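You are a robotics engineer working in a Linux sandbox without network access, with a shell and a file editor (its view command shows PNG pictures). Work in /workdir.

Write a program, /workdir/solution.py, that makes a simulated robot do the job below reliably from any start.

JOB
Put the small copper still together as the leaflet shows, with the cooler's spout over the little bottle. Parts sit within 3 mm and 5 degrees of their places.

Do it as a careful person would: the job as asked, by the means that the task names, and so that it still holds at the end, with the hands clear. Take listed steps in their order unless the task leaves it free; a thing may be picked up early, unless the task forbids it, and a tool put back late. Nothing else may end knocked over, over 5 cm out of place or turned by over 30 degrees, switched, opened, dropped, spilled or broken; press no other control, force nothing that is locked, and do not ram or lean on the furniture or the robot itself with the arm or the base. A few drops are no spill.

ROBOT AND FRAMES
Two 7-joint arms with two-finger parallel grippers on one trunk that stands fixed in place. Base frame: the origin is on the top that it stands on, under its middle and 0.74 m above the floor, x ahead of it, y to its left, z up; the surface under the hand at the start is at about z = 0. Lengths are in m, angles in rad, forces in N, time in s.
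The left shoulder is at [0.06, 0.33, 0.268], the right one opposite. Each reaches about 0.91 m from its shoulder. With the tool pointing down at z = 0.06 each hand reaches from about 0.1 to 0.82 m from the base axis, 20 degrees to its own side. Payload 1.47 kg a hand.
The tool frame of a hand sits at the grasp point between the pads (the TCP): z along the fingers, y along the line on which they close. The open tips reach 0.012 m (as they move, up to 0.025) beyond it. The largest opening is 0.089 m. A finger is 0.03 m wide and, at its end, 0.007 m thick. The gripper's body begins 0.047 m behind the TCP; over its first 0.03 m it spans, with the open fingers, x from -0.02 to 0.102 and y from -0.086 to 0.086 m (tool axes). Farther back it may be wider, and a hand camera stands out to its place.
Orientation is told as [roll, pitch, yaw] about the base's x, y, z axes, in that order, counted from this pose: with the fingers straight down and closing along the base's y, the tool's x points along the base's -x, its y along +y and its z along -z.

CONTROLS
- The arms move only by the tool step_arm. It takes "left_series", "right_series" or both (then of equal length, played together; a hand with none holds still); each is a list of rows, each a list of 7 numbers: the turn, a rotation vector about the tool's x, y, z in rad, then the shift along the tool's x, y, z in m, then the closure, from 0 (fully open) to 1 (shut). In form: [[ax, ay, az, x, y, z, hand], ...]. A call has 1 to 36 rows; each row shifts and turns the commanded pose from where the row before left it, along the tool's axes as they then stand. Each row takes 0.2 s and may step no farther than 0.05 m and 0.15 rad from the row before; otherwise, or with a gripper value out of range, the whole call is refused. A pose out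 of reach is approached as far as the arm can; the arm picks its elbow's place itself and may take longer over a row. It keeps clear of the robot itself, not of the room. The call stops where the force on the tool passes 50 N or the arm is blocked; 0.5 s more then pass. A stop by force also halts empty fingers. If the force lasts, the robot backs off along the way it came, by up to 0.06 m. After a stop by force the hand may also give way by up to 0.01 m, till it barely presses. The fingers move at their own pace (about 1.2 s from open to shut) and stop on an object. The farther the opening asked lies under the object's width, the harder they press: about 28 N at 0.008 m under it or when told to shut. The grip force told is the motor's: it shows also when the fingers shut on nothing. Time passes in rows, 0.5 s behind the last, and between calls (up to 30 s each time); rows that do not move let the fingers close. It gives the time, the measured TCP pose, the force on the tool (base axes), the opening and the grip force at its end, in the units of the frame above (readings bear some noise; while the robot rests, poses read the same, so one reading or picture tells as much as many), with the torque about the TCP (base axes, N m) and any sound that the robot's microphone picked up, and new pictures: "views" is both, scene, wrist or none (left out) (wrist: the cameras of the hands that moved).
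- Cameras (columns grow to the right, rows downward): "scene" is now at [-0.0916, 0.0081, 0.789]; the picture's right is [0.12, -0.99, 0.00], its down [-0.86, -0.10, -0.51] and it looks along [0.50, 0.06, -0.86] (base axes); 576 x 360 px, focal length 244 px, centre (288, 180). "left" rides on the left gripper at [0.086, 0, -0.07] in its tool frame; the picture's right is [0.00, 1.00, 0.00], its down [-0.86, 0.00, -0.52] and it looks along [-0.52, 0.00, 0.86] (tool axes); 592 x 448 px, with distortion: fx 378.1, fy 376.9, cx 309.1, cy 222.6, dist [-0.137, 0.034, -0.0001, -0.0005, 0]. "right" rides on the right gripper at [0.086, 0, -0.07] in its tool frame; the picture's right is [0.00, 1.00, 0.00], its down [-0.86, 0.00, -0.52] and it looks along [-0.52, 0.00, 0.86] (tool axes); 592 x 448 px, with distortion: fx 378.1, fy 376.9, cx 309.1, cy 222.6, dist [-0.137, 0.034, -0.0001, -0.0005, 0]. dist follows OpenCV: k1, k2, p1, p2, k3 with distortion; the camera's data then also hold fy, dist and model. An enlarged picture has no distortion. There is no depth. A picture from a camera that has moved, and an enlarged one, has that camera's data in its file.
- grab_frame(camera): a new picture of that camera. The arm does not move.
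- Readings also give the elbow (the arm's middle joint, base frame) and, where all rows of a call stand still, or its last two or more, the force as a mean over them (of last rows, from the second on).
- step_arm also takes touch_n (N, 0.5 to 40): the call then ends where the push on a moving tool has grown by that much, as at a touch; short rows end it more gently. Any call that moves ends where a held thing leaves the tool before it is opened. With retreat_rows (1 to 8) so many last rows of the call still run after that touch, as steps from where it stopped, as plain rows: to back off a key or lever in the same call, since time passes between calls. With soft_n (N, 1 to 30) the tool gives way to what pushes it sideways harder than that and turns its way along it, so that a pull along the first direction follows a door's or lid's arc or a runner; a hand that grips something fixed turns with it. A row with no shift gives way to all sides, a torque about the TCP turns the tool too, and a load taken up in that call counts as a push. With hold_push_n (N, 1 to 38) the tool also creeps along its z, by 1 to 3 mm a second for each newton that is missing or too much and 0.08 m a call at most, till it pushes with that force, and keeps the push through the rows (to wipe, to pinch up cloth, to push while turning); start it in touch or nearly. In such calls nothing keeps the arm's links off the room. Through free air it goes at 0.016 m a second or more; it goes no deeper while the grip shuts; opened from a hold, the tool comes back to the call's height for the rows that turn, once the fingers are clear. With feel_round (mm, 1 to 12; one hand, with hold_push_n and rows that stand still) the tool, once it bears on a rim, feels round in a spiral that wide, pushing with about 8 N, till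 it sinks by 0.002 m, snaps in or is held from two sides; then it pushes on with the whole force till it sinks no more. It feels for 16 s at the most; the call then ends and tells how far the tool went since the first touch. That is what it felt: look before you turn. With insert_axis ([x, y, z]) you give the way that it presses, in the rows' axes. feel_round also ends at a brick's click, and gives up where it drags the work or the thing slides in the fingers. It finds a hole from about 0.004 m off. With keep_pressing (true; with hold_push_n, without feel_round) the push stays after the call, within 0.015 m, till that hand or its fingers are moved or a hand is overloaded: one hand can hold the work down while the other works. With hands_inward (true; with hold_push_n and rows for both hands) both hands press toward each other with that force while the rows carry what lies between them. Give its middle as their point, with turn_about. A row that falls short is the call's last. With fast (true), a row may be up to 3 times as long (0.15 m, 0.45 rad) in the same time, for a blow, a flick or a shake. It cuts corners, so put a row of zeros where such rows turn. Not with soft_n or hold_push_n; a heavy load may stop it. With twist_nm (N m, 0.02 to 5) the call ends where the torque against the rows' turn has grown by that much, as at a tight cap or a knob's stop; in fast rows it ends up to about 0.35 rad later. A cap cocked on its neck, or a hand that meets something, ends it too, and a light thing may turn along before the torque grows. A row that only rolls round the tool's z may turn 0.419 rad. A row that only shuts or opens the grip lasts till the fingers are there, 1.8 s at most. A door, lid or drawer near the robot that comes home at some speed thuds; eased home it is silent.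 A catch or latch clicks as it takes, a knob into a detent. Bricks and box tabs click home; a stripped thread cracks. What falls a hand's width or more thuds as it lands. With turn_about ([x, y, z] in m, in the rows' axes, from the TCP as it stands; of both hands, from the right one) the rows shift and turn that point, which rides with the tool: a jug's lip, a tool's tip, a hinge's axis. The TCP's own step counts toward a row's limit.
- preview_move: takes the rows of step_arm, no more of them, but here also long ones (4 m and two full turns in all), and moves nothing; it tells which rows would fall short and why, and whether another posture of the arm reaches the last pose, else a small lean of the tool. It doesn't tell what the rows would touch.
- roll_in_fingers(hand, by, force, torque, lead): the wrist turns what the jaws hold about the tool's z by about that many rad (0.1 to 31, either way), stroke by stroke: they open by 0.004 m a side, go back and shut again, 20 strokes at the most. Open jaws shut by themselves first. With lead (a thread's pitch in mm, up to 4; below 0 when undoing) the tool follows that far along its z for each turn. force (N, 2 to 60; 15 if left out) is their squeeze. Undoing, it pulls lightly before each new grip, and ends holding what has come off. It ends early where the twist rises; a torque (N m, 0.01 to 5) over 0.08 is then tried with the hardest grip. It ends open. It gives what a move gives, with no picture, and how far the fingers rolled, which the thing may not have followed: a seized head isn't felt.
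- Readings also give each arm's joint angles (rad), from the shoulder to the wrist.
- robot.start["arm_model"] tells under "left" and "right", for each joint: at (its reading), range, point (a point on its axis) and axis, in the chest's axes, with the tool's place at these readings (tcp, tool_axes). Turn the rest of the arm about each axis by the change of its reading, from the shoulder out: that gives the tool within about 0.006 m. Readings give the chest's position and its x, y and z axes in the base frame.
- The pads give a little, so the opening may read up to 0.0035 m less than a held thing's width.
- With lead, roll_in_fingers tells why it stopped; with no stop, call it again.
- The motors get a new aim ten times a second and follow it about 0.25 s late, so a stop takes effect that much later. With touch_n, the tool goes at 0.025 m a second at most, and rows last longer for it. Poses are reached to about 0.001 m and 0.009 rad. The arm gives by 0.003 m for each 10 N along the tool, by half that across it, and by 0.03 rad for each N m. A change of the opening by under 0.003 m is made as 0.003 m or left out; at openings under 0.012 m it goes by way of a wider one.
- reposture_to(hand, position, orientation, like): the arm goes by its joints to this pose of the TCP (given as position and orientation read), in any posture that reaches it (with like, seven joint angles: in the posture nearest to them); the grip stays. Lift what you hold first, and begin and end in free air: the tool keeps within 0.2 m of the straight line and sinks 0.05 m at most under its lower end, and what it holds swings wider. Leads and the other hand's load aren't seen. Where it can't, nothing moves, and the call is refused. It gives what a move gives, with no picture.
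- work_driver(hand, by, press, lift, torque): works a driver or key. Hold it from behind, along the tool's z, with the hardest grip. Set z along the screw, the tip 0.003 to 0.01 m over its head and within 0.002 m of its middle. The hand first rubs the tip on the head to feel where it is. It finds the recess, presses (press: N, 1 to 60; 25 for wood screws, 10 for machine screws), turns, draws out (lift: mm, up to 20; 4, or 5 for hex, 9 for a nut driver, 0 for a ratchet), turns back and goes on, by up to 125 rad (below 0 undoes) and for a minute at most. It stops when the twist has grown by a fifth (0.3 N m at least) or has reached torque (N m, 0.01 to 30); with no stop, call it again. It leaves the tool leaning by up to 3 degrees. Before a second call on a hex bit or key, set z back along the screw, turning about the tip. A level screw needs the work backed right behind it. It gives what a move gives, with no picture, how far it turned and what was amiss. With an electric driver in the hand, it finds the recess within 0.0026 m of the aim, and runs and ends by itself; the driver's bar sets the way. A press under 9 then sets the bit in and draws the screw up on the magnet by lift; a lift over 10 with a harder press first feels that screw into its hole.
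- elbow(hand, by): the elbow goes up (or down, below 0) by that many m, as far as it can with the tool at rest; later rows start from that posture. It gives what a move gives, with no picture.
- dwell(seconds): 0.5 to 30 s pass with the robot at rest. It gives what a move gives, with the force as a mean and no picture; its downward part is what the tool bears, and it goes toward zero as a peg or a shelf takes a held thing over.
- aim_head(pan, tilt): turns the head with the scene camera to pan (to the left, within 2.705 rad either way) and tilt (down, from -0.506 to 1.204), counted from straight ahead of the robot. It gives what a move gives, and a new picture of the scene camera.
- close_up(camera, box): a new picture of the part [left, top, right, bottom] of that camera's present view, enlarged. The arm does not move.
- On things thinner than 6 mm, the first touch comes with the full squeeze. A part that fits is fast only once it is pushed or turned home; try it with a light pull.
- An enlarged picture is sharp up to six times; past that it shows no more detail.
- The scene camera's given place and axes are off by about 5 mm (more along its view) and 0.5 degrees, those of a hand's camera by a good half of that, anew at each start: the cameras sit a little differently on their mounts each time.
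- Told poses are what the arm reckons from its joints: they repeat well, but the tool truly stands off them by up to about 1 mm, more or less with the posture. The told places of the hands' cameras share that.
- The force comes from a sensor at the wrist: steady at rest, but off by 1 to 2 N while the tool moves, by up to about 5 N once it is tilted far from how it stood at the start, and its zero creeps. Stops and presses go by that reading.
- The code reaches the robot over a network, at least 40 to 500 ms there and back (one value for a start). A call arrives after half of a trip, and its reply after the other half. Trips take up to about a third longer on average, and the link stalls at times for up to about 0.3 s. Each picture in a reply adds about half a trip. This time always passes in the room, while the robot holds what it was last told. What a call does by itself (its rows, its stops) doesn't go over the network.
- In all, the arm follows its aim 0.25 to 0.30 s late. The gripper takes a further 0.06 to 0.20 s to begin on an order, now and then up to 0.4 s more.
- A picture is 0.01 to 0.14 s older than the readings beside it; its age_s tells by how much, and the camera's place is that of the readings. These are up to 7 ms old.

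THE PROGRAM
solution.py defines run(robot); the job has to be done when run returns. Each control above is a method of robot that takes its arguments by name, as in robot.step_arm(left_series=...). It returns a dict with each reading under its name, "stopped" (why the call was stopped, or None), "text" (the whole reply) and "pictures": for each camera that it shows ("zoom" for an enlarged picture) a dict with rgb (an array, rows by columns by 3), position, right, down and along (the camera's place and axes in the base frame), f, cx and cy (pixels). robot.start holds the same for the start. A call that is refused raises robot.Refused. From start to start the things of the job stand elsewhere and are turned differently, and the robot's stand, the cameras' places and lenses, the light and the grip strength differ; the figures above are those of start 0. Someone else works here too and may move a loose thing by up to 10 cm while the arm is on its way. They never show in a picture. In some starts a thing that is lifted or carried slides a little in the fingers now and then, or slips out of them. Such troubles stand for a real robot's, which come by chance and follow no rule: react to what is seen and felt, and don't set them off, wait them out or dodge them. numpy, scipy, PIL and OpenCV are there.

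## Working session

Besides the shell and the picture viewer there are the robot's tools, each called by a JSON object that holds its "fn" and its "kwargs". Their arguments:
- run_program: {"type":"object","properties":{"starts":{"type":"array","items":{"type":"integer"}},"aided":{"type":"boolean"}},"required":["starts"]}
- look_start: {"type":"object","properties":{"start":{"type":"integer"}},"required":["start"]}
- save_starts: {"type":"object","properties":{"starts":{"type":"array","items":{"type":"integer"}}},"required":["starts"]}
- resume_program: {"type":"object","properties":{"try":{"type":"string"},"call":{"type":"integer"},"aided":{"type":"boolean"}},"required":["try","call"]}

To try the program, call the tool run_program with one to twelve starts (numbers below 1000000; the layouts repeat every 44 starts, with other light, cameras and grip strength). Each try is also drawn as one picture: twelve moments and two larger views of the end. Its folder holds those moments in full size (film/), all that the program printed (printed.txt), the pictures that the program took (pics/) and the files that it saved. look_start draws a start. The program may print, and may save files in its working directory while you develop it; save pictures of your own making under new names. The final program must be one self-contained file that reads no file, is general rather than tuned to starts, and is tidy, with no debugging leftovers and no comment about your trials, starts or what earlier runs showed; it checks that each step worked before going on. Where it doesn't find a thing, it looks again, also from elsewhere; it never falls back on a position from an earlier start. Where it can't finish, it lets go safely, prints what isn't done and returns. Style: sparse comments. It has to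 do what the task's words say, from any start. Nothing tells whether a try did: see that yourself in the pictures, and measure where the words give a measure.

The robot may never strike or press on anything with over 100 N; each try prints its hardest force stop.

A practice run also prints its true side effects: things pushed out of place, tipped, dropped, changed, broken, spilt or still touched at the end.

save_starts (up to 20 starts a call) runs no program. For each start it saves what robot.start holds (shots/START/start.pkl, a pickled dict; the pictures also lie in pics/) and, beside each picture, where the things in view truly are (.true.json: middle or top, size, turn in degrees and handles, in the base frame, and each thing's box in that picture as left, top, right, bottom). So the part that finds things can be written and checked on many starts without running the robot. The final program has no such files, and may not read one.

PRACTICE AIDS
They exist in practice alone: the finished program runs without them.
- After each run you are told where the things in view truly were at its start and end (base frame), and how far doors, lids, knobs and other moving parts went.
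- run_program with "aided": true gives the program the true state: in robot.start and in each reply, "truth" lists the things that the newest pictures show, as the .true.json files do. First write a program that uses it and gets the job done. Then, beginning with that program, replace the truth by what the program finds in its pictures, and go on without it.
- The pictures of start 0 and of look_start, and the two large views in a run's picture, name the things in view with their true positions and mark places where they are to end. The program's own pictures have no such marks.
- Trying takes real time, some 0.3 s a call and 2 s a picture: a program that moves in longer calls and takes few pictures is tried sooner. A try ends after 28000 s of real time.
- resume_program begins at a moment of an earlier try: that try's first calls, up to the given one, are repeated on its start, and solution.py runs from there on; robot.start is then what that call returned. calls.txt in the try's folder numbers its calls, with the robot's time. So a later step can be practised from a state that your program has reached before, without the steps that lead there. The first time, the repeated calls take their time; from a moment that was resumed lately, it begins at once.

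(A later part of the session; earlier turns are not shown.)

```bash
cd /workdir && cat src/e_arm.py src/f_rig.py src/g_world.py
```

```text
# ---------------------------------------------------------------- kinematics

HOME = np.array([0, -0.6, -0.45, 2, -0.27, 1.7, -2.1])


class Arm:
    def __init__(self, start, hand):
        model = start["arm_model"][hand]
        chest = frame(start["chest position"], np.array(start["chest axes"]).T)
        self.rest, self.limits = np.array(model["at"]), np.array(model["range"]).T
        self.points, self.axes = apply(chest, model["point"]), unit(model["axis"] @ chest[:3, :3].T)
        self.tool = tool_pose(start, hand)
        self.twists = np.zeros((7, 4, 4))
        self.twists[:, :3, :3] = np.cross(np.eye(3), self.axes[:, None])
        self.twists[:, :3, 3] = np.cross(self.points, self.axes)
        self.shoulder, _, _, elbow, wrist, _, flange = self.points
        knee = wrist + 0.18 * self.axes[4] * np.sign(self.axes[4] @ (elbow - wrist))
        runs = [(0, self.shoulder - 0.06 * self.axes[1], self.shoulder + 0.06 * self.axes[1], 0.056),
                (2, self.shoulder, elbow, 0.064), (3, elbow, knee, 0.075), (3, knee, wrist, 0.058),
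                (4, wrist - 0.06 * self.axes[5], wrist + 0.06 * self.axes[5], 0.045),
                (5, flange - 0.13 * self.tool[:3, 2], flange, 0.045)]
        table = np.array([[link, *centre, radius] for link, a, b, radius in runs for centre in spaced(a, b, 0.045)])
        self.link, self.centres, self.radii = table[:, 0].astype(int), table[:, 1:4], table[:, 4]

    def links(self, joints):
        turn = (joints - self.rest)[..., None, None]
        moves = np.eye(4) + np.sin(turn) * self.twists + (1 - np.cos(turn)) * (self.twists @ self.twists)
        for i in range(1, 7):
            moves[..., i, :, :] = moves[..., i - 1, :, :] @ moves[..., i, :, :]
        return moves

    def balls(self, joints):
        moves = self.links(joints)[..., self.link, :3, :]
        centres = (moves[..., :3] @ self.centres[..., None])[..., 0] + moves[..., 3]
        return np.concatenate([centres, np.broadcast_to(self.radii[:, None], centres.shape[:-1] + (1,))], -1)

    def solve(self, poses, joints, rounds, homing=0):
        """Joint angles for a list of tool poses, and whether they reach. The last joint isn't limited.

        The joints move as little as they can, as the robot's do. In the first homing rounds the elbow is drawn up.
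        """
        joints = np.array(np.broadcast_to(joints, (len(poses), 7)))
        for i in range(rounds + 1):
            moves = self.links(joints)
            tool = moves[:, 6] @ self.tool
            error = np.concatenate([poses[:, :3, 3] - tool[:, :3, 3],
                                    0.3 * rotvec(poses[:, :3, :3] @ np.swapaxes(tool[:, :3, :3], 1, 2))], -1)
            if i == rounds:
                return joints, np.linalg.norm(error, axis=-1) < 3 * MM
            axes = (moves[..., :3, :3] @ self.axes[..., None])[..., 0]
            points = (moves[..., :3, :3] @ self.points[..., None])[..., 0] + moves[..., :3, 3]
            transposed = np.concatenate([np.cross(axes, tool[:, None, :3, 3] - points), 0.3 * axes], -1)
            jacobian = np.swapaxes(transposed, 1, 2)
            ease = (i < homing) * ((HOME - joints) * [0, 0.15, 0.06, 0, 0.04, 0, 0])[..., None]
            step = ease + transposed @ np.linalg.solve(jacobian @ transposed + 2e-4 * np.eye(6),
                                                       error[..., None] - jacobian @ ease)
            joints += step[..., 0] / np.maximum(np.abs(step).max(1) / 0.35, 1)
            joints[:, :6] = np.clip(joints[:, :6], *self.limits[:, :6])

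    def follow(self, path, joints):
        """Joint angles along a path of tool poses, or None if it can't be followed."""
        track = []
        for pose in path:
            (joints,), (reached,) = self.solve(pose[None], joints, 4)
            if not reached:
                return None
            track.append(joints)
        return np.array(track)

    def slack(self, joints):
        return np.minimum(joints - self.limits[0], self.limits[1] - joints).min(-1)


def tool_pose(reading, hand):
    return frame(reading[hand + "_position"],
                 Rotation.from_euler("xyz", reading[hand + "_orientation"]).as_matrix() @ DOWNWARD)


# ---------------------------------------------------------------- the robot

HANDS = {"left": 1, "right": -1}
CAMERA_IN_TOOL = frame((0.086, 0, -0.07), np.array([[0, 1, 0], [-0.8561, 0, -0.5168], [-0.5168, 0, 0.8561]]).T)


def glide(a, b, roll=0.0, bow=(0, 0, 0), pitch=0.04):
    """Tool poses from a to b, in steps that make a row each. roll adds whole turns, bow bends the line."""
    tilt = rotvec(swing(a[:3, 2], b[:3, 2]))
    roll += rotvec((rot(tilt) @ a[:3, :3]).T @ b[:3, :3])[2]
    line = b[:3, 3] - a[:3, 3]
    pace = np.linalg.norm(line + np.outer([np.pi, -np.pi], bow), axis=1).max()
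    count = 1 + int(max(pace / pitch, np.linalg.norm([*tilt, roll]) / 0.135))
    share = np.arange(1, count + 1)[:, None] / count
    return frame(a[:3, 3] + share * line + np.sin(np.pi * share) * bow,
                 rot(share * tilt) @ a[:3, :3] @ rot(share * roll * UP))


def halved(path):
    """The path with a pose put in between every two."""
    steps = inverse(path[:-1]) @ path[1:]
    between = path[:-1] @ frame(steps[:, :3, 3] / 2, rot(rotvec(steps[:, :3, :3]) / 2))
    return np.insert(path, np.arange(1, len(path)), between, axis=0)


def upright_tool(yaw, pitch=0.0):
    return Rotation.from_euler("xyz", [0, pitch, yaw]).as_matrix() @ DOWNWARD


def looking_at(spot, distance, yaw, pitch):
    axes = upright_tool(yaw, pitch)
    return frame(spot - axes @ apply(CAMERA_IN_TOOL, distance * UP), axes)


class Rig:
    def __init__(self, robot):
        self.robot, self.state = robot, dict(robot.start)
        self.arms = {hand: Arm(robot.start, hand) for hand in HANDS}
        self.closure = dict.fromkeys(HANDS, 0.0)
        self.mount = {camera: (np.zeros(3), np.eye(4)) for camera in (*HANDS, "scene")}

    def call(self, control, **arguments):
        reply = getattr(self.robot, control)(**arguments)
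        self.state.update(reply)
        return reply

    def tool(self, hand):
        return shifted(tool_pose(self.state, hand), self.mount[hand][0])

    def joints(self, hand):
        return np.array(self.state[hand + "_joint angles"])

    def width(self, hand):
        return max(0.0, round(self.state[hand + "_grip_width"], 4))

    def force(self, hand):
        return np.array(self.state[hand + "_wrist_force"])

    def arm_shape(self, hand):
        return Shape(Balls(self.arms[hand].balls(self.joints(hand)))), np.eye(4)

    def rows(self, hand, path):
        steps = inverse(np.array([self.tool(hand), *path[:-1]])) @ path
        return np.column_stack([rotvec(steps[:, :3, :3]), steps[:, :3, 3], [self.closure[hand]] * len(path)]).tolist()

    def allows(self, hand, path):
        rows = self.rows(hand, path[np.unique(np.linspace(0, len(path) - 1, 36).astype(int))])
        try:
            return "every row is in reach" in self.robot.preview_move(**{hand + "_series": rows})["text"]
        except self.robot.Refused:
            return False

    def follow(self, hand, path, **guard):
        """Moves the tool through poses and tells whether it got to the last one."""
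        for first in range(0, len(path), 36):
            piece = path[first:first + 36]
            stopped = self.call("step_arm", **{hand + "_series": self.rows(hand, piece)}, **guard)["stopped"]
            gap, angle = apart(self.tool(hand), piece[-1])
            if stopped or gap > 0.012 or angle > 0.06:
                return False
        return True

    def slide(self, hand, goal, pitch=0.04, **guard):
        return self.follow(hand, glide(self.tool(hand), goal, pitch=pitch), **guard)

    def sink(self, hand, start, depth):
        """Lowers the tool gently along the plumb line from a pose, and tells whether it touched something."""
        return not self.follow(hand, glide(start, shifted(start, -depth * UP), pitch=1.5 * MM), touch_n=4)

    def reposture(self, hand, goal):
        self.call("reposture_to", hand=hand, position=goal[:3, 3].tolist(), like=HOME.tolist(),
                  orientation=Rotation.from_matrix(goal[:3, :3] @ DOWNWARD).as_euler("xyz").tolist())

    def grip(self, hand, opening):
        self.closure[hand] = float(np.clip(1 - opening / FULL_OPENING, 0, 1))
        self.call("step_arm", **{hand + "_series": [[0.0] * 6 + [self.closure[hand]]]})

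    def look(self, camera, zoom=1.0, toward=(0, 0)):
        """A view through a camera, enlarged about a direction given as the slopes right and down from its axis."""
        whole = self.robot.start["pictures"][camera]
        size = np.array(whole["rgb"].shape[1::-1])
        reach = size / (2 * zoom)
        middle = np.clip([whole["cx"], whole["cy"]] + whole["f"] * np.array(toward), reach, size - reach)
        box = np.rint([*middle - reach, *middle + reach]).astype(int).tolist()
        picture = self.call("close_up", camera=camera, box=box)["pictures"]["zoom"]
        masks = [(gripper(self.width(hand), 1), self.tool(hand)) for hand in HANDS]
        masks += [(CAMERA, self.tool(hand)) for hand in HANDS if hand != camera]
        return View(camera, picture, self.mount, masks + [*map(self.arm_shape, HANDS), ROBOT[0]])


# ---------------------------------------------------------------- what is where

def carried(poses, balls):
    centres = apply(poses, balls[:, :3])
    return np.concatenate([centres, np.broadcast_to(balls[:, 3:], centres.shape[:-1] + (1,))], -1)


def clearance(balls, things, cap=0.03):
    """The least gap between each set of balls and the things, up to a cap."""
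    gaps = np.full(balls.shape[:-1], cap)
    if not gaps.size:
        return np.zeros(balls.shape[:-2])
    centres, radii = balls[..., :3], balls[..., 3]
    box = lattice(*np.array([centres.reshape(-1, 3).min(0), centres.reshape(-1, 3).max(0)]).T).reshape(-1, 3)
    for shape, pose in things:
        back, reach = inverse(pose), cap + radii.max()
        corners = apply(back, box)
        solids = [s for s in shape.solids if np.all(corners.min(0) < s.bounds[1] + reach)
                  and np.all(corners.max(0) > s.bounds[0] - reach)]
        local = apply(back, centres) if solids else None
        for solid in solids:
            beyond = np.maximum(solid.bounds[0] - local, local - solid.bounds[1])
            near = np.maximum(np.maximum(beyond[..., 0], beyond[..., 1]), beyond[..., 2]) - radii < gaps
            gaps[near] = np.minimum(gaps[near], solid.distance(local[near]) - radii[near])
    return gaps.min(-1)


def best_placing(view, probes, xs, ys, yaws):
    """The pose on the table at which the probes (points, map, weight) collect the most, and how much."""
    spots, best = lattice(xs, ys, [0]).reshape(-1, 3), (None, -np.inf)
    for yaw in yaws:
        poses, score = shifted(spin(yaw), spots), 0
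        for points, values, weight in probes:
            pixels = np.clip(view.project(apply(poses, points)) + 1.5, 0, view.size + 1).astype(int)
            score += weight * np.pad(values * view.clear, 1)[pixels[..., 1], pixels[..., 0]].mean(1)
        if score.max() > best[1]:
            best = poses[score.argmax()], score.max()
    return best


class World:
    def __init__(self):
        self.board = self.stand = self.leaflet = None
        self.poses, self.matches, self.former = {}, {}, {part: [] for part in PARTS}
        self.random = np.random.default_rng(0)

    def things(self, without=None):
        found = list(ROBOT)
        if self.board is not None:
            found += [(STAND, self.stand)] + [(shape, self.board) for shape in (FURNITURE, BOARD, HOLDER)]
        if self.leaflet is not None:
            found += [(LEAFLET_FACE, self.leaflet @ LEAFLET_LEAN), (LEAFLET_BACK, self.leaflet)]
        return found + [(part.shape, pose) for part, pose in self.poses.items() if part is not without]

    def in_front(self, part):
        return [(STAND, self.stand), (HOLDER, self.board)] + [
            (other.shape, pose) for other, pose in self.poses.items() if other is not part]

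    def ground(self, points):
        height = np.zeros(points.shape[:-1])
        for (low, high), pose in ((BOARD.bounds, self.board), (STAND.solids[0].bounds, self.stand)):
            local = apply(inverse(pose), points)[..., :2]
            height[np.all((local > low[:2]) & (local < high[:2]), -1)] = high[2]
        return height

    def seat(self, part):
        return self.stand @ SEATS[part]

    def misfit(self, part):
        """How far a part is from its seat, as a share of what is allowed."""
        if part not in self.poses:
            return np.inf
        pose, seat = self.poses[part], self.seat(part)
        gap = np.linalg.norm(apply(pose, part.shape.middle) - apply(seat, part.shape.middle))
        angle = angle_between(pose[:3, 2], UP) if part.round else apart(pose, seat)[1]
        return max(gap / ALLOWED_GAP, angle / ALLOWED_ANGLE)

    def is_covered(self, part):
        """Whether the next part of the stack sits on this one."""
        return any(below is part and self.misfit(above) < 2 for above, below in BENEATH.items())

    def in_the_way(self, part):
        """The part that must be moved first so that this one can be lifted and lowered onto its seat."""
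        rises = np.outer(np.arange(0.004, 0.06, 0.008), UP)
        swept = carried(np.concatenate([shifted(pose, rises) for pose in (self.poses[part], self.seat(part))]),
                        part.shape.balls)
        for other in reversed(PARTS):
            if other is not part and other in self.poses and (
                    PARTS.index(other) > PARTS.index(part) or self.misfit(other) > 2):
                if clearance(swept, [(other.shape, self.poses[other])]).min() < -1 * MM:
                    return self.in_the_way(other) or other if self.misfit(other) < 2 else other
        return None

    def lose(self, part):
        pose = self.poses.pop(part)
        self.matches.pop(part, None)
        self.former[part] = [old for old in self.former[part] if apart(old, pose)[0] > 0.02] + [pose]
        return pose

    def is_gone(self, part, view):
        """Whether a distant view shows a part's place, and matches its pose badly or worse than before."""
        (score,), (shown,) = likeness(part, part.shape, self.poses[part][None], [view], 2, self.in_front(part))
        score *= 1 + 0.25 / max(shown, 0.4)
        return shown > 0.4 and score < max(0.42, self.matches.setdefault(part, score) - 0.22)

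    def find_stand(self, view):
        plate = lattice(np.linspace(-50, 50, 3), np.linspace(-104, 104, 5), [PLATE_TOP]).reshape(-1, 3) * MM
        border = np.array([(x, y, BOARD_TOP) for x in (-85, -45, 0, 45, 95) for y in (-140, -95, 0, 95, 140)
                           if abs(x) > 70 or abs(y) > 120]) * MM
        cup, well = (np.array([[*spot, z]]) * MM + 0.018 * around(np.arange(6.0))
                     for spot, z in ((CUP, 128), (FIRE_WELL, PLATE_TOP)))
        light = np.log((view.smooth(2.0).mean(-1) + 8) / (np.median(view.rgb) + 8))
        paints = view.paints()
        probes = [(plate, light, -1), (border, light, 1), (cup, paints["b"], 0.5), (well, paints["k"], 0.3)]
        anew = not (self.poses or any(self.former.values()))
        yaws = np.arange(0, 2 * np.pi, 0.06) if anew else heading(self.stand[:3, 0]) + np.arange(-1, 1, 0.06)
        pose, _ = best_placing(view, probes, np.arange(0.18, 0.5, 0.008), np.arange(-0.25, 0.3, 0.008), yaws)
        spread, reaches = [6 * MM, 6 * MM, 0, 0, 0, 0.04], [0.016, 0.008, 0.004, 0.002]
        pose, (support,) = max((fit_pose(STAND, pose @ spin(turn), [view], spread, reaches) for turn in (-0.1, 0, 0.1)),
                               key=lambda fit: fit[1][0])
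        if support > 0.3:
            self.stand, self.board = pose, pose if anew else self.board
        return support > 0.3

    def stand_is_there(self, view):
        pose, (support,) = fit_pose(STAND, self.stand, [view], [2 * MM, 2 * MM, 0, 0, 0, 0.01], [6 * MM, 3 * MM],
                                    self.in_front(None)[1:])
        return support > 0.33 and np.all(np.less(apart(pose, self.stand), (2.5 * MM, 0.025)))

    def find_leaflet(self, view):
        def border(inset):
            foot = [(0, y, inset) for y in np.linspace(-0.2, 0.2, 12)]
            sides = [(0, side * (0.21 - inset), z) for side in (-1, 1) for z in np.linspace(0.01, 0.16, 6)]
            return apply(LEAFLET_LEAN, foot + sides)

        white = view.paints()["p"]
        pose, score = best_placing(view, [(border(6 * MM), white, 1), (border(-8 * MM), white, -1)],
                                   np.arange(0.3, 0.7, 0.005), np.arange(-0.5, 0.5, 0.005), np.arange(-0.5, 0.5, 0.025))
        if score > 0.35:
            self.leaflet = pose
        return score > 0.35

    def calibrate(self, views, mount):
        """Fits the stand's pose, the offset between the arms and the seats of the cameras to views from all round."""
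        def placed(x):
            stand = self.stand @ frame(x[:3], rot(x[3] * UP))
            return (stand, stand if self.board is self.stand else self.board,
                    {camera: (offset + HANDS.get(camera, 0) * np.array([*x[4:6], 0]), seat @ nudge(x[6 + 6 * i:]))
                     for i, (camera, (offset, seat)) in enumerate(mount.items())})

        def sights(x):
            stand, board, mounts = placed(x)
            others = [(STAND, stand), *self.in_front(None)[1:]]
            return [(view.remounted(mounts), shape, pose, others[skip:])
                    for view in views for shape, pose, skip in ((STAND, stand, 1), (BOARD, board, 0))]

        errors = np.append([MM, MM], np.outer([1, 1, 2], [3 * MM, 3 * MM, 4.5 * MM, 0.005, 0.005, 0.005]))
        x, support = align(sights, [6 * MM, 6 * MM, 0.3 * MM, 0.008, *0.66 * errors],
                           [0.022, 0.014, 0.008, 0.004, 0.002, 0.001], [0.05, 0.05, 0.3 * MM, 0.1, *errors])
        good = min(support[0], np.median(support[::2]), np.median(support[1::2])) > 0.3
        if good:
            self.stand, self.board, mounts = placed(x)
            mount.update(mounts)
        return good

    def is_free(self, part, pose):
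        return clearance(carried(pose, part.body.balls), self.things()) > -8 * MM

    def candidates(self, part, views, spots):
        """The likeliest few poses of a part that differ: near some spots, its seat, or where it has been."""
        def ranked(found):
            return sorted([(score - oddness(pose), pose) for score, pose in found if self.is_free(part, pose)],
                          key=lambda find: -find[0])

        found = [find for spot in spots for find in search_near(part, spot, views, self.ground, self.random)]
        guesses = [*self.former[part][-3:], self.seat(part)] if self.former[part] else []
        for score, pose in ranked(found)[:2]:
            if score < 0.7 or pose[2, 2] < 0.98:
                guesses += [pose, end_for_end(part, pose)]
        found += [find for guess in guesses for find in search_about(part, guess, views, self.random)]
        found = ranked([(score, end_for_end(part, pose) if part is DRUM and pose[2, 2] < 0 else pose)
                        for score, pose in found])
        chosen = []
        for score, pose in found:
            if score > max(0.4, found[0][0] - 0.2) and all(
                    np.linalg.norm(pose[:3, 3] - other[:3, 3]) > 8 * MM for other in chosen):
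                chosen.append(pose)
        return chosen[:4]

    def search(self, parts, views, changes, bar):
        """Looks for parts where colours or changes hint at them. Of two that claim a place the better match gets it."""
        views = [view.masked((Shape(STAND.solids[1]), self.stand)) for view in views]
        finds = []
        for part in parts:
            taken = [(other.shape, pose) for other, pose in self.poses.items()]
            taken += [(other.shape, pose) for merit, other, pose in finds if merit > 1.3]
            spots = [spot for spot in (*changes, *hints(part, views, 12, TABLE + self.board[:2, 3]))
                     if clearance(np.array([[*spot[:2], 0.03, 0]]), taken) > 0.003]
            for pose in self.candidates(part, views, spots[:7 + len(changes) // 2]):
                self.poses[part] = self.spout_found(part, pose, views, np.arange(0, 360, 4))
                support = self.refine(part, views, 2 * MM)
                pose = self.poses.pop(part)
                (score,), _ = likeness(part, figure(part), pose[None], views, 2)
                finds.append((score + support @ support / (support.sum() + 0.1) - oddness(pose), part, pose))
        for merit, part, pose in sorted(finds, key=lambda find: -find[0]):
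            if merit > bar and part not in self.poses and self.is_free(part, pose):
                flipped = end_for_end(part, pose)
                if part is DRUM and hole_likeness(flipped, views) > hole_likeness(pose, views) * 1.3 ** pose[2, 2]:
                    pose = flipped
                self.poses[part] = pose
        for part in reversed(PARTS):
            if part in parts and part not in self.poses and self.is_covered(part):
                self.poses[part] = self.seat(part)

    def spout_found(self, part, pose, views, degrees=np.arange(-24, 25)):
        """The pose, spun to where the views show the spout if the part has one. A fit may catch just one edge of it."""
        if part is not COOLER:
            return pose
        poses = pose @ spin(np.radians(degrees))
        free = clearance(carried(poses, part.shape.balls), self.things(part)) > -4 * MM
        scores = [spout_likeness(turned, views) for turned in poses]
        return poses[np.argmax(scores + 1.0 * free + 0.04 * (degrees == 0))]

    def refine(self, part, views, slack):
        """Fits a part's pose to views, from where it is thought to be. Returns how well each then matches."""
        pose, others = self.poses[part], self.in_front(part)
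        turn = 0.7 * slack / part.shape.radius
        spread = np.array([slack] * 3 + [turn, turn, 0 if part.round else turn])
        reaches = [3 * slack, 1.5 * slack, 2 * MM, 1 * MM]
        free, support = fit_pose(part.shape, pose, views, spread, reaches, others, 3 * spread,
                                 pose @ frame(part.body.middle))
        self.poses[part], bar = free, 0.7 * support.mean()
        spread *= [1, 1, 0, 0, 0, 1]
        for level in (self.levelled(part, free), self.levelled(part, pose)):
            if level is not None:
                level, backing = fit_pose(part.shape, level, views, spread, reaches[1:], others, 3 * spread)
                if backing.mean() > bar or self.poses[part][2, 3] < level[2, 3]:
                    self.poses[part], support, bar = level, backing, backing.mean()
        self.poses[part] = self.spout_found(part, self.poses[part], views)
        return support

    def levelled(self, part, pose):
        """The pose set square on the seat or the ground, if that is about how it stands. Pictures tell depth poorly."""
        seat = self.seat(part)
        floor = seat[2, 3] if apart(pose, seat)[0] < 8 * MM else self.ground(pose[None, :3, 3])[0]
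        up = pose[:3, :3] @ seat[2, :3]
        if angle_between(up, UP) < 0.07 and abs(pose[2, 3] - floor) < 6 * MM:
            return frame([*pose[:2, 3], floor], swing(up, UP) @ pose[:3, :3])
        return None

    def gauge(self, part, tool, grasp, views):
        """The grasp as views show it, and how well that matches. The part may slide and swing between the pads."""
        pose, others = tool @ inverse(grasp), self.in_front(part)
        axis, pads = pose[:3, 2], apply(grasp, 0.012 * UP)
        across = unit(np.cross(axis, np.cross(tool[:3, 1], axis)))
        pivot = frame(pose[:3, 3] + pads[2] * axis, np.column_stack([np.cross(across, axis), across, axis]))
        within = inverse(pivot) @ pose
        slips = lattice(np.arange(-15, 16, 3) * MM, np.arange(-2.2, 2.21, 0.1), np.arange(-36, 37, 3) * MM)
        slid = pivot @ frame(axes=rot(slips.reshape(-1, 3) * [0, 1, 0])) @ frame(slips.reshape(-1, 3) * [1, 0, 1])
        scores = likeness(part, figure(part), slid @ within, views, 8)[0].reshape(slips.shape[:3])
        peaks = np.flatnonzero(scores == maximum_filter(scores, 5))
        fits = []
        for start, slack in ((pivot, 2 * MM), *product(slid[peaks[np.argsort(-scores.flat[peaks])[:2]]], [3 * MM])):
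            spread = np.array([slack, 1 * MM, slack, 0.02, 25 * slack, 0 if part.round else 25 * slack])
            fitted, support = fit_pose(part.shape, start @ within, views, spread,
                                       [3 * slack, 1.5 * slack, 2 * MM, 1 * MM], others, spread, start)
            counts = np.array([len(visible_edges(view, part.shape, fitted, others, 300)[0]) for view in views])
            support = support @ (counts + 5) / (counts.sum() + 40)
            (score,), _ = likeness(part, figure(part), fitted[None], views, 4, others)
            fits.append((support + 0.5 * score + 0.1 * (start is pivot), fitted, support))
        _, fitted, support = max(fits, key=lambda fit: fit[0])
        return inverse(self.spout_found(part, fitted, views)) @ tool, support

    def sight_seat(self, part, view, lenience):
        """Where to aim a part, from where a view shows the thing that bears it.

        With a lenience under 1 the aim stays nearer to the true seat, so that play doesn't add up along the stack.
        """
        if part is PIPE:
            ends = [apply(self.poses[below], below.body.bounds[1] * UP) * lenience
                    + self.seat(below)[:3, 3] * (1 - lenience) for below in (HEAD, COOLER)]
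            return pipe_between(np.array([*ends[0][:2], self.seat(PIPE)[2, 3] - SHORT_LEG]), ends[1])
        shape, pose, nominal = STAND, self.stand, self.stand
        if part in (BOILER, COLUMN, HEAD):
            below = BENEATH[part]
            shape, pose, nominal = below.shape, self.poses[below], self.seat(below)
        spread = np.array([1.5, 1.5, 0.4, 0, 0, 0]) * MM
        fitted, (support,) = fit_pose(shape, pose, [view], spread, [4 * MM, 2 * MM, 1 * MM],
                                      [thing for thing in self.in_front(part) if thing[0] is not shape], spread)
        top = shape.bounds[1] * UP
        offset = apply(fitted if support > 0.3 else pose, top) - apply(nominal, top)
        return shifted(self.seat(part), offset * [1, 1, 0] * (1 if shape is STAND else lenience))
```

```bash
cd /workdir && cat src/h_plan.py
```

```text
# ---------------------------------------------------------------- planning grasps and routes

STANDOFF = 0.075
HEADROOM = 0.025  # for a part that slides down in the fingers on its way
SPINS = spin(np.radians(np.arange(0, 360, 15)))
LINE_OF_SIGHT = np.pad(spaced(CAMERA_IN_TOOL[:3, 3], 0.03 * UP, 0.012), ((0, 0), (0, 1)))


@dataclass
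class Transfer:
    part: Part
    hand: str
    grasp: np.ndarray  # the tool's pose in the part's frame
    width: float
    goal: np.ndarray
    cost: float


def pad_placings(part, width, low, high, slant, depth):
    """Tool poses with the pads on a stretch of a part and their tips that far past its axis, the firmest first.

    Each comes with its cost, and with what it costs more while the part hangs sideways from the pads.
    """
    axes, line = rot([0, slant, 0]) @ DOWNWARD, np.outer(np.linspace(low, high, 41), UP)
    found = []
    for height in np.arange(low - 0.012, high + 0.0125, 0.002):
        pose = frame(height * UP - (fingertip(width) - depth) * axes[:, 2], axes)
        x, _, z = apply(inverse(pose), line).T
        inset = np.minimum(0.015 - np.abs(x), 0.0225 - np.abs(fingertip(width) - 0.0225 - z))
        deepest = inset.max()
        touching = inset > min(0, deepest - 0.003)
        held = touching.mean() * (high - low)
        if held > 0.005 and deepest > (0.004 if depth > 0 else depth - 0.001):
            lever = np.linalg.norm(line[touching].mean(0) - part.body.middle)
            found.append((0.009 / held + (0.004 / min(deepest, 0.012) if deepest > 0.004 else 5 - 200 * deepest),
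                          1.5 * lever / held, pose))
    return sorted(found, key=lambda option: option[0] + option[1] * np.sin(slant) ** 2 / 2)


@lru_cache(None)
def grasps(part):
    """Ways to hold a part, each at every spin about its axis: tool poses in its frame, openings and both costs."""
    found = []
    for (radius, low, high), slant in product(part.grips, np.radians(np.arange(-180, 180, 15))):
        width, kept = round(2 * radius, 4), []
        balls = np.concatenate([gripper(width).balls, CAMERA.balls])
        needed = balls[:, 3] + np.where(balls[:, 2] < -0.03, 5 * MM, -0.4 * MM)
        for depth in (0.013, 0.008, 0.004, 0.001, -0.14 * radius):
            before = len(kept)
            for cost, sideways, pose in pad_placings(part, width, low, high, slant, depth):
                distinct = len(kept) < before + 3 and all(
                    np.linalg.norm(pose[:3, 3] - other) > (1.9 if i < before else 7) * MM
                    for i, other in enumerate(kept))
                if distinct and np.all(part.body.distance(apply(pose, balls[:, :3])) > needed):
                    kept.append(pose[:3, 3])
                    costs = np.full(len(SPINS), cost)
                    if not part.round:
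                        tube = [(Shape(part.shape.solids[1]), np.eye(4))]
                        costs[clearance(carried(SPINS @ pose, hand_balls(width)), tube, 3 * MM) < 2 * MM] = np.inf
                    if part is COOLER:
                        eyes = apply(SPINS @ pose, CAMERA_IN_TOOL[None, :3, 3])[:, 0]
                        costs += 0.8 * ramp(np.abs(heading(eyes)), 1.8, 2.2) + 0.9 * (radius < 0.02)
                    found.append((SPINS @ pose, [width] * len(SPINS), costs, [sideways] * len(SPINS)))
    return tuple(map(np.array, zip(*found)))


def crosswise_grasps(part):
    """Like grasps, but closing along the part's z. They serve only to get a lying part out of a tight place."""
    found = []
    for (x, low, high), depth in product(part.spans, (0.005, 0.002, 0)):
        width = round(high - low, 4)
        poses = backed(frame([x, 0, (low + high) / 2]) @ SPINS @ frame(axes=rot([np.pi / 2, 0, 0])),
                       fingertip(width) - depth)
        poses = np.array([poses, poses @ spin(np.pi)])
        gaps = clearance(carried(poses, gripper(width).balls), [(part.shape, np.eye(4))])
        found += [(tools, [width] * len(SPINS), np.where(gap > -0.5 * MM, 3 - 400 * depth, np.inf), 0 * gap)
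                  for tools, gap in zip(poses, gaps)]
    return tuple(map(np.array, zip(*found)))


def backed(tools, distance):
    return tools @ frame(-distance * UP)


def lean_cost(tools):
    lean = angle_between(tools[..., :3, 2], -UP)
    return np.where(lean < 1.65, 0.8 * lean + 0.7 * lean ** 2, np.inf)


def detours(start, goal, floor, rolls):
    """Paths between two tool poses: above a floor, at many heights, bowed to either side or drawn off the robot."""
    ends = np.array([start, goal])
    sideways = unit(np.cross(UP, goal[:3, 3] - start[:3, 3]))
    heights = np.arange(max(ends[:, 2, 3].min(), floor), ends[:, 2, 3].max() + 0.3, 0.045)
    nearest = {0, 0.24 * (ends[:, 0, 3].min() < 0.22)}
    for height, x, bow, roll in product(heights, nearest, (0, 0.07, -0.07, 0.15, -0.15), rolls):
        a, b = shifted(ends, np.maximum([x, -np.inf, height] - ends[:, :3, 3], 0))
        legs = glide(start, a), glide(a, b, roll, bow * sideways + abs(a[2, 3] - b[2, 3]) / np.pi * UP), glide(b, goal)
        yield np.concatenate([piece for leg in legs for piece in (leg, leg[-1:])])


class Planner:
    def __init__(self, rig, world):
        self.rig, self.world = rig, world
        self.setbacks = {part: [] for part in PARTS}

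    def obstacles(self, hand, without=None):
        other, = set(HANDS) - {hand}
        return self.world.things(without) + [self.rig.arm_shape(other)] + [
            (shape, self.rig.tool(other)) for shape in (gripper(FULL_OPENING), CAMERA)]

    def arm_gap(self, hand, joints, things):
        arm = self.rig.arms[hand]
        return clearance(arm.balls(joints)[..., arm.link >= 3, :], things, 0.06)

    def strain(self, hand, tools, widths, things):
        """How awkward tool poses are to move into and out of; infinite where the hand or the arm can't be."""
        arm, cost, gaps = self.rig.arms[hand], np.full(len(tools), np.inf), np.full(len(tools), 0.012)
        for width, distance in product(np.unique(widths), (0, STANDOFF / 2, STANDOFF)):
            pick = (widths == width) & (gaps > 1.5 * MM)
            balls = carried(backed(tools[pick], distance), hand_balls(width))
            gaps[pick] = np.minimum(gaps[pick], clearance(balls, things, 0.012))
        free = gaps > 1.5 * MM
        if free.any():
            tools, joints, worst = tools[free], HOME + [1, 0, 0, 0, 0, 0, 0], 0
            for poses, rounds in ((tools, 30), (backed(tools, STANDOFF), 6), (shifted(tools, 0.06 * UP), 6)):
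                joints, reached = arm.solve(poses, joints, rounds, rounds - 3)
                slack = arm.slack(np.column_stack([joints[:, :6], wrap(joints[:, 6])]))
                gap = self.arm_gap(hand, joints, things)
                span = np.linalg.norm(backed(poses, 0.25)[:, :3, 3] - arm.shoulder, axis=-1)
                awkward = 2 * ramp(slack, 0.7, 0) ** 2 + 1.5 * ramp(gap, 0.06, 0) ** 2 + 2 * ramp(span, 0.4, 0.75) ** 2
                worst = np.maximum(worst, np.where(reached & (slack > 0.03) & (gap > 0.005), awkward, np.inf))
            sight = clearance(carried(shifted(tools, 0.04 * UP), LINE_OF_SIGHT), things, 0.012)
            cost[free] = worst + 0.003 / gaps[free] - 0.25 + 1.5 * ramp(sight, 0.012, 0)
        return cost

    def has_room(self, transfer, tool):
        """Whether the hand fits at a pose, and the arm can go straight there as it now stands."""
        rig, hand = self.rig, transfer.hand
        track = rig.arms[hand].follow(glide(rig.tool(hand), tool), rig.joints(hand))
        things = self.obstacles(hand, transfer.part)
        return (track is not None and self.arm_gap(hand, track, things[len(ROBOT):]).min() > -8 * MM
                and clearance(carried(tool, hand_balls(transfer.width)), things) > -1 * MM)

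    def opening(self, transfer, tool):
        """How wide the fingers may open on the way to a pose or back from it."""
        tools, things = backed(tool, np.linspace(0, STANDOFF, 4)[:, None]), self.obstacles(transfer.hand, transfer.part)
        for width in np.minimum(transfer.width + GAPE * np.array([2.5, 1.7]), FULL_OPENING):
            if clearance(carried(tools, gripper(width).balls), things).min() > 3 * MM:
                return width
        return transfer.width + GAPE

    def transfers(self, part, goals, any_spin, surcharges=0, ways=grasps):
        """Ways to take a part from where it is to one of the goal poses, about the easiest first."""
        held, widths, costs, sideways = ways(part)
        costs = costs + sideways * np.hypot(*self.world.poses[part][:2, 2])
        picks, places = self.world.poses[part] @ held, goals[:, None, None] @ held
        for width, pick in self.setbacks[part]:
            alike = np.sum(picks[..., :3, :3] * pick[:3, :3], axis=(-1, -2)) > 2.6
            near = np.linalg.norm(picks[..., :3, 3] - pick[:3, 3], axis=-1) < 0.04
            costs = costs + near * (0.5 * (widths == width) + 2.5 * alike)
        before, after = np.nonzero(np.eye(len(SPINS)) + any_spin)
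        turn = angle_between(picks[..., :3, 1][:, before], places[..., :3, 1][:, :, after])
        hope = (costs + lean_cost(picks))[:, before] + lean_cost(places)[:, :, after] + 0.08 * turn
        hope += np.reshape(surcharges, (-1, 1, 1))
        strains = {hand: (np.full(picks.shape[:-2], np.nan), np.full(places.shape[:-2], np.nan)) for hand in HANDS}
        offered = -np.inf
        for bound in hope.min() + np.array([0.7, 1.6, 3, np.inf]):
            goal, style, pair = np.nonzero(hope < bound)
            totals = []
            for hand, known in strains.items():
                total = hope[goal, style, pair]
                for tools, strain, index in zip((picks, places), known,
                                                ((style, before[pair]), (goal, style, after[pair]))):
                    new = np.zeros(strain.shape, bool)
                    new[tuple(axis[total < np.inf] for axis in index)] = True
                    new &= np.isnan(strain)
                    strain[new] = self.strain(hand, tools[new], np.broadcast_to(widths, new.shape)[new],
                                              self.obstacles(hand, part))
                    total = total + np.nan_to_num(strain[index], nan=np.inf, posinf=np.inf)
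                totals.append(total)
            totals = np.array(totals)
            sides, chosen = np.nonzero((totals >= offered) & (totals < bound))
            for side, i in sorted(zip(sides, chosen), key=lambda at: totals[at]):
                yield Transfer(part, list(HANDS)[side], held[style[i], before[pair[i]]], widths[style[i], 0],
                               goals[goal[i]] @ SPINS[after[pair[i]] - before[pair[i]]], totals[side, i])
            offered = bound

    def raised(self, hand, part, pose, headroom=0):
        """How far a part must rise from a pose to be free of everything, and some headroom if there's space for it."""
        rises, things = np.arange(0.03, 0.125, 0.005), self.obstacles(hand, part)
        free, higher = (clearance(carried(shifted(pose, np.outer(rises + more, UP)), part.shape.balls), things, 0.018)
                        for more in (0, headroom))
        return (rises + headroom * (higher > 6 * MM))[free.argmax()] * UP

    def ways_out(self, hand, goal):
        """Short, clear paths that lead up, toward a goal or away from the joints' limits, the best first."""
        arm, tool, joints = self.rig.arms[hand], self.rig.tool(hand), self.rig.joints(hand)
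        things, balls = self.obstacles(hand), hand_balls(self.rig.width(hand))
        shifts = 0.07 * lattice([0, -1, 1], [0, -1, 1], [0, 1]).reshape(-1, 1, 3)
        turns = rot(0.35 * np.concatenate([[0 * UP], np.eye(3), -np.eye(3)]))
        ends = frame(tool[:3, 3] + shifts, turns @ tool[:3, :3]).reshape(-1, 4, 4)
        costs = (np.linalg.norm((ends[:, :3, 3] - goal) * [1, 1, 3], axis=-1) + 0.1 * angle_between(ends[:, :3, 2], -UP)
                 + 0.4 * ramp(arm.slack(arm.solve(ends, joints, 8)[0]), 0.4, 0))
        for end in ends[np.argsort(costs)[:np.sum(costs < costs[0])]]:
            path = np.array([tool, *glide(tool, end, pitch=0.015)])
            track = arm.follow(path, joints)
            if track is not None and all(gaps.min() > min(gaps[0], 0.025) - 3 * MM for gaps in (
                    clearance(carried(path, balls), things), self.arm_gap(hand, track, things[len(ROBOT):]))):
                yield path[1:]

    def routes(self, hand, joints, stops, width, part=None, grasp=None):
        """Paths between the first two stops that keep clear of things, from which the arm can go straight on through
        the other stops. Each comes with that way on and the joints at its end.

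        Roomy ones come first, and among those the low and short ones, so that a part wouldn't fall far.
        """
        arm, things, (start, goal) = self.rig.arms[hand], self.obstacles(hand, part), stops[:2]
        onward = np.concatenate([goal[None], *map(glide, stops[1:], stops[2:])])
        balls = [gripper(width).balls, CAMERA.balls] + ([carried(inverse(grasp), part.shape.balls)] if part else [])
        balls = np.concatenate(balls)
        first, last = clearance(carried(np.array([start, goal]), balls), things) - 3 * MM
        tracks = {roll: arm.follow(glide(start, goal, roll), joints) for roll in (0, 2 * np.pi, -2 * np.pi)}
        rolls = [roll for roll, track in tracks.items() if track is None or arm.slack(track[-1]) > -0.5]
        paths = sorted(detours(start, goal, 0 if part else 0.2, rolls), key=lambda path: path[:, 2, 3].sum())
        gaps, tried = np.full(len(paths), np.inf), 0
        for margin in np.minimum([0.025, 0.007], min(first, max(last, -2 * MM))):
            for i, path in enumerate(paths):
                for poses in (path[2::6], halved(path)):
                    if gaps[i] >= margin:
                        gaps[i] = min(gaps[i], clearance(carried(poses, balls), things).min())
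                if gaps[i] >= margin and tried < 40:
                    gaps[i], tried, track = -np.inf, tried + 1, arm.follow([*path, *onward], joints)
                    if track is not None and arm.slack(track[3:]).min() >= 0:
                        room = self.arm_gap(hand, track, self.world.things(part)[len(ROBOT):])
                        there = room[len(path):].min()
                        if there > 3 * MM and room.min() > min(0.03, room[0], there) - 3 * MM:
                            yield path, onward, track[-1]

    def placing(self, transfer, goal, headroom=HEADROOM):
        """The tool's stops for putting a part at a goal: above it, at it and drawn back."""
        place, rise = goal @ transfer.grasp, self.raised(transfer.hand, transfer.part, goal, headroom)
        return shifted(place, rise), place, backed(place, STANDOFF)

    def rehearse(self, transfer):
        """The path to the part, if the arm can take it there and on to its goal, and whether it can take it at all."""
        part, hand, width, rig = transfer.part, transfer.hand, transfer.width, self.rig
        taking = self.placing(transfer, self.world.poses[part], 0)[::-1]
        for path, onward, joints in islice(self.routes(hand, rig.joints(hand), [rig.tool(hand), *taking],
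                                                       min(width + GAPE, FULL_OPENING)), 3):
            if rig.allows(hand, np.concatenate([path, onward])):
                stops = [taking[-1], *self.placing(transfer, transfer.goal)]
                carries = islice(self.routes(hand, joints, stops, width, part, transfer.grasp), 3)
                done = any(rig.allows(hand, np.concatenate([path, onward, *carry])) for *carry, _ in carries)
                return path if done else None, True
        return None, False

    def choose(self, part, goals, any_spin, limit=np.inf, **options):
        """The easiest transfer that the arm can do, with the path to the part. Ends like failed ones are skipped."""
        blamed = []
        for transfer in self.transfers(part, goals, any_spin, **options) if len(goals) else ():
            if len(blamed) >= 36 or transfer.cost > limit:
                break
            hand, ends = transfer.hand, (self.world.poses[part] @ transfer.grasp, transfer.goal @ transfer.grasp)
            if all(sum(share for side, pose, share in blamed
                       if side == hand and np.all(np.less(apart(end, pose), (0.06, 0.33)))) < 1 for end in ends):
                path, takes = self.rehearse(transfer)
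                if path is not None:
                    return transfer, path
                blamed += [(hand, ends[0], 0.34 if takes else 1), (hand, ends[1], float(takes))]
        return None

    def way_round(self, part, spots):
        """How far a part is carried if it gets to its seat by way of each spot."""
        return sum(np.linalg.norm(spots - pose[:3, 3], axis=-1)
                   for pose in (self.world.poses[part], self.world.seat(part)))

    def free_spots(self, part, count):
        """Level, open places to set a part down, the roomiest near its way first."""
        spots = apply(self.world.board, lattice(np.arange(-0.15, 0.18, 0.015), np.arange(-0.42, 0.42, 0.015),
                                                [0]).reshape(-1, 3)) * [1, 1, 0]
        levels = self.world.ground(spots[:, None] + (part.shape.radius + 0.01) * around(np.arange(0, 6.3, 0.5)))
        spots[:, 2] = levels[:, 0]
        spots = spots[(np.ptp(levels, axis=1) == 0) & (levels[:, 0] < PLATE_TOP * MM)]
        things = [thing for thing in self.world.things(part) if thing[0] not in (FURNITURE, BOARD)]
        posts = np.pad(spots[:, None] + np.outer([0.02, 0.06, 0.12], UP), ((0, 0), (0, 0), (0, 1)))
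        room = clearance(posts, things, 0.2)
        merit = np.minimum(room, 0.13) - 0.1 * self.way_round(part, spots)
        chosen = []
        for i in np.argsort(-merit):
            if room[i] > np.abs(part.shape.bounds[:, :2]).max() + 0.02 and all(
                    np.linalg.norm(spots[i] - spot) > 0.09 for spot in chosen):
                chosen.append(spots[i])
        return np.array(chosen[:count]).reshape(-1, 3)

    def put_aside(self, part, limit=np.inf):
        """A transfer that stands a part in an open place, or the pipe in its holder."""
        if part is PIPE:
            return self.choose(part, (self.world.board @ PIPE_IN_HOLDER)[None], False, limit)
        spots = self.free_spots(part, 6)
        return self.choose(part, frame(spots), True, limit, surcharges=self.way_round(part, spots) - 0.5)

    def plan(self, part):
        """The next transfer that gets a part to its seat: straight there, or first to a better stance on the table."""
        blocker, seat = self.world.in_the_way(part), self.world.seat(part)[None]
        if blocker:
            return self.put_aside(blocker)
        return (self.choose(part, seat, part.round, 6) or (part is not PIPE and self.put_aside(part, 7.5))
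                or self.choose(part, seat, part.round, 10) or self.lay_better(part)
                or self.choose(part, seat, part.round) or self.make_room(part))

    def lay_better(self, part):
        """A transfer that lays a part in an open place, turned so that it is easy to take it further from there."""
        pose, lies, onward_costs = self.world.poses[part], [], []
        any_spin = pose[2, :3] @ SEATS[part][2, :3] < (0.7 if part.round else -0.3)
        stance = frame(axes=rot([0, np.pi / 2, 0]) if any_spin else pose[:3, :3]) @ frame(-part.shape.middle)
        spots = self.free_spots(part, 5)
        for (spot, way), turn in product(zip(spots, self.way_round(part, spots)), SPINS[::3]):
            self.world.poses[part], = rested(part.shape, shifted(turn @ stance, spot)[None], self.world.ground)
            goals = self.world.seat(part)[None] if part is PIPE else frame(spot[None])
            for onward in islice(self.transfers(part, goals, part is not PIPE), 1):
                lies.append(self.world.poses[part])
                onward_costs.append(onward.cost + 2 * way)
        self.world.poses[part] = pose
        lies = np.array(lies)
        return (self.choose(part, lies, any_spin, surcharges=onward_costs) or len(part.spans) and
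                self.choose(part, lies, any_spin, surcharges=onward_costs, ways=crosswise_grasps))

    def make_room(self, part):
        """A transfer that takes away the loose part that stands closest to this one."""
        balls = carried(self.world.poses[part], part.shape.balls)
        gaps = {other: clearance(balls, [(other.shape, pose)], 0.1) for other, pose in self.world.poses.items()
                if other not in (part, PIPE) and self.world.misfit(other) > 3}
        nearest = min(gaps, key=gaps.get, default=None)
        return nearest and gaps[nearest] < 0.08 and self.put_aside(nearest)
```

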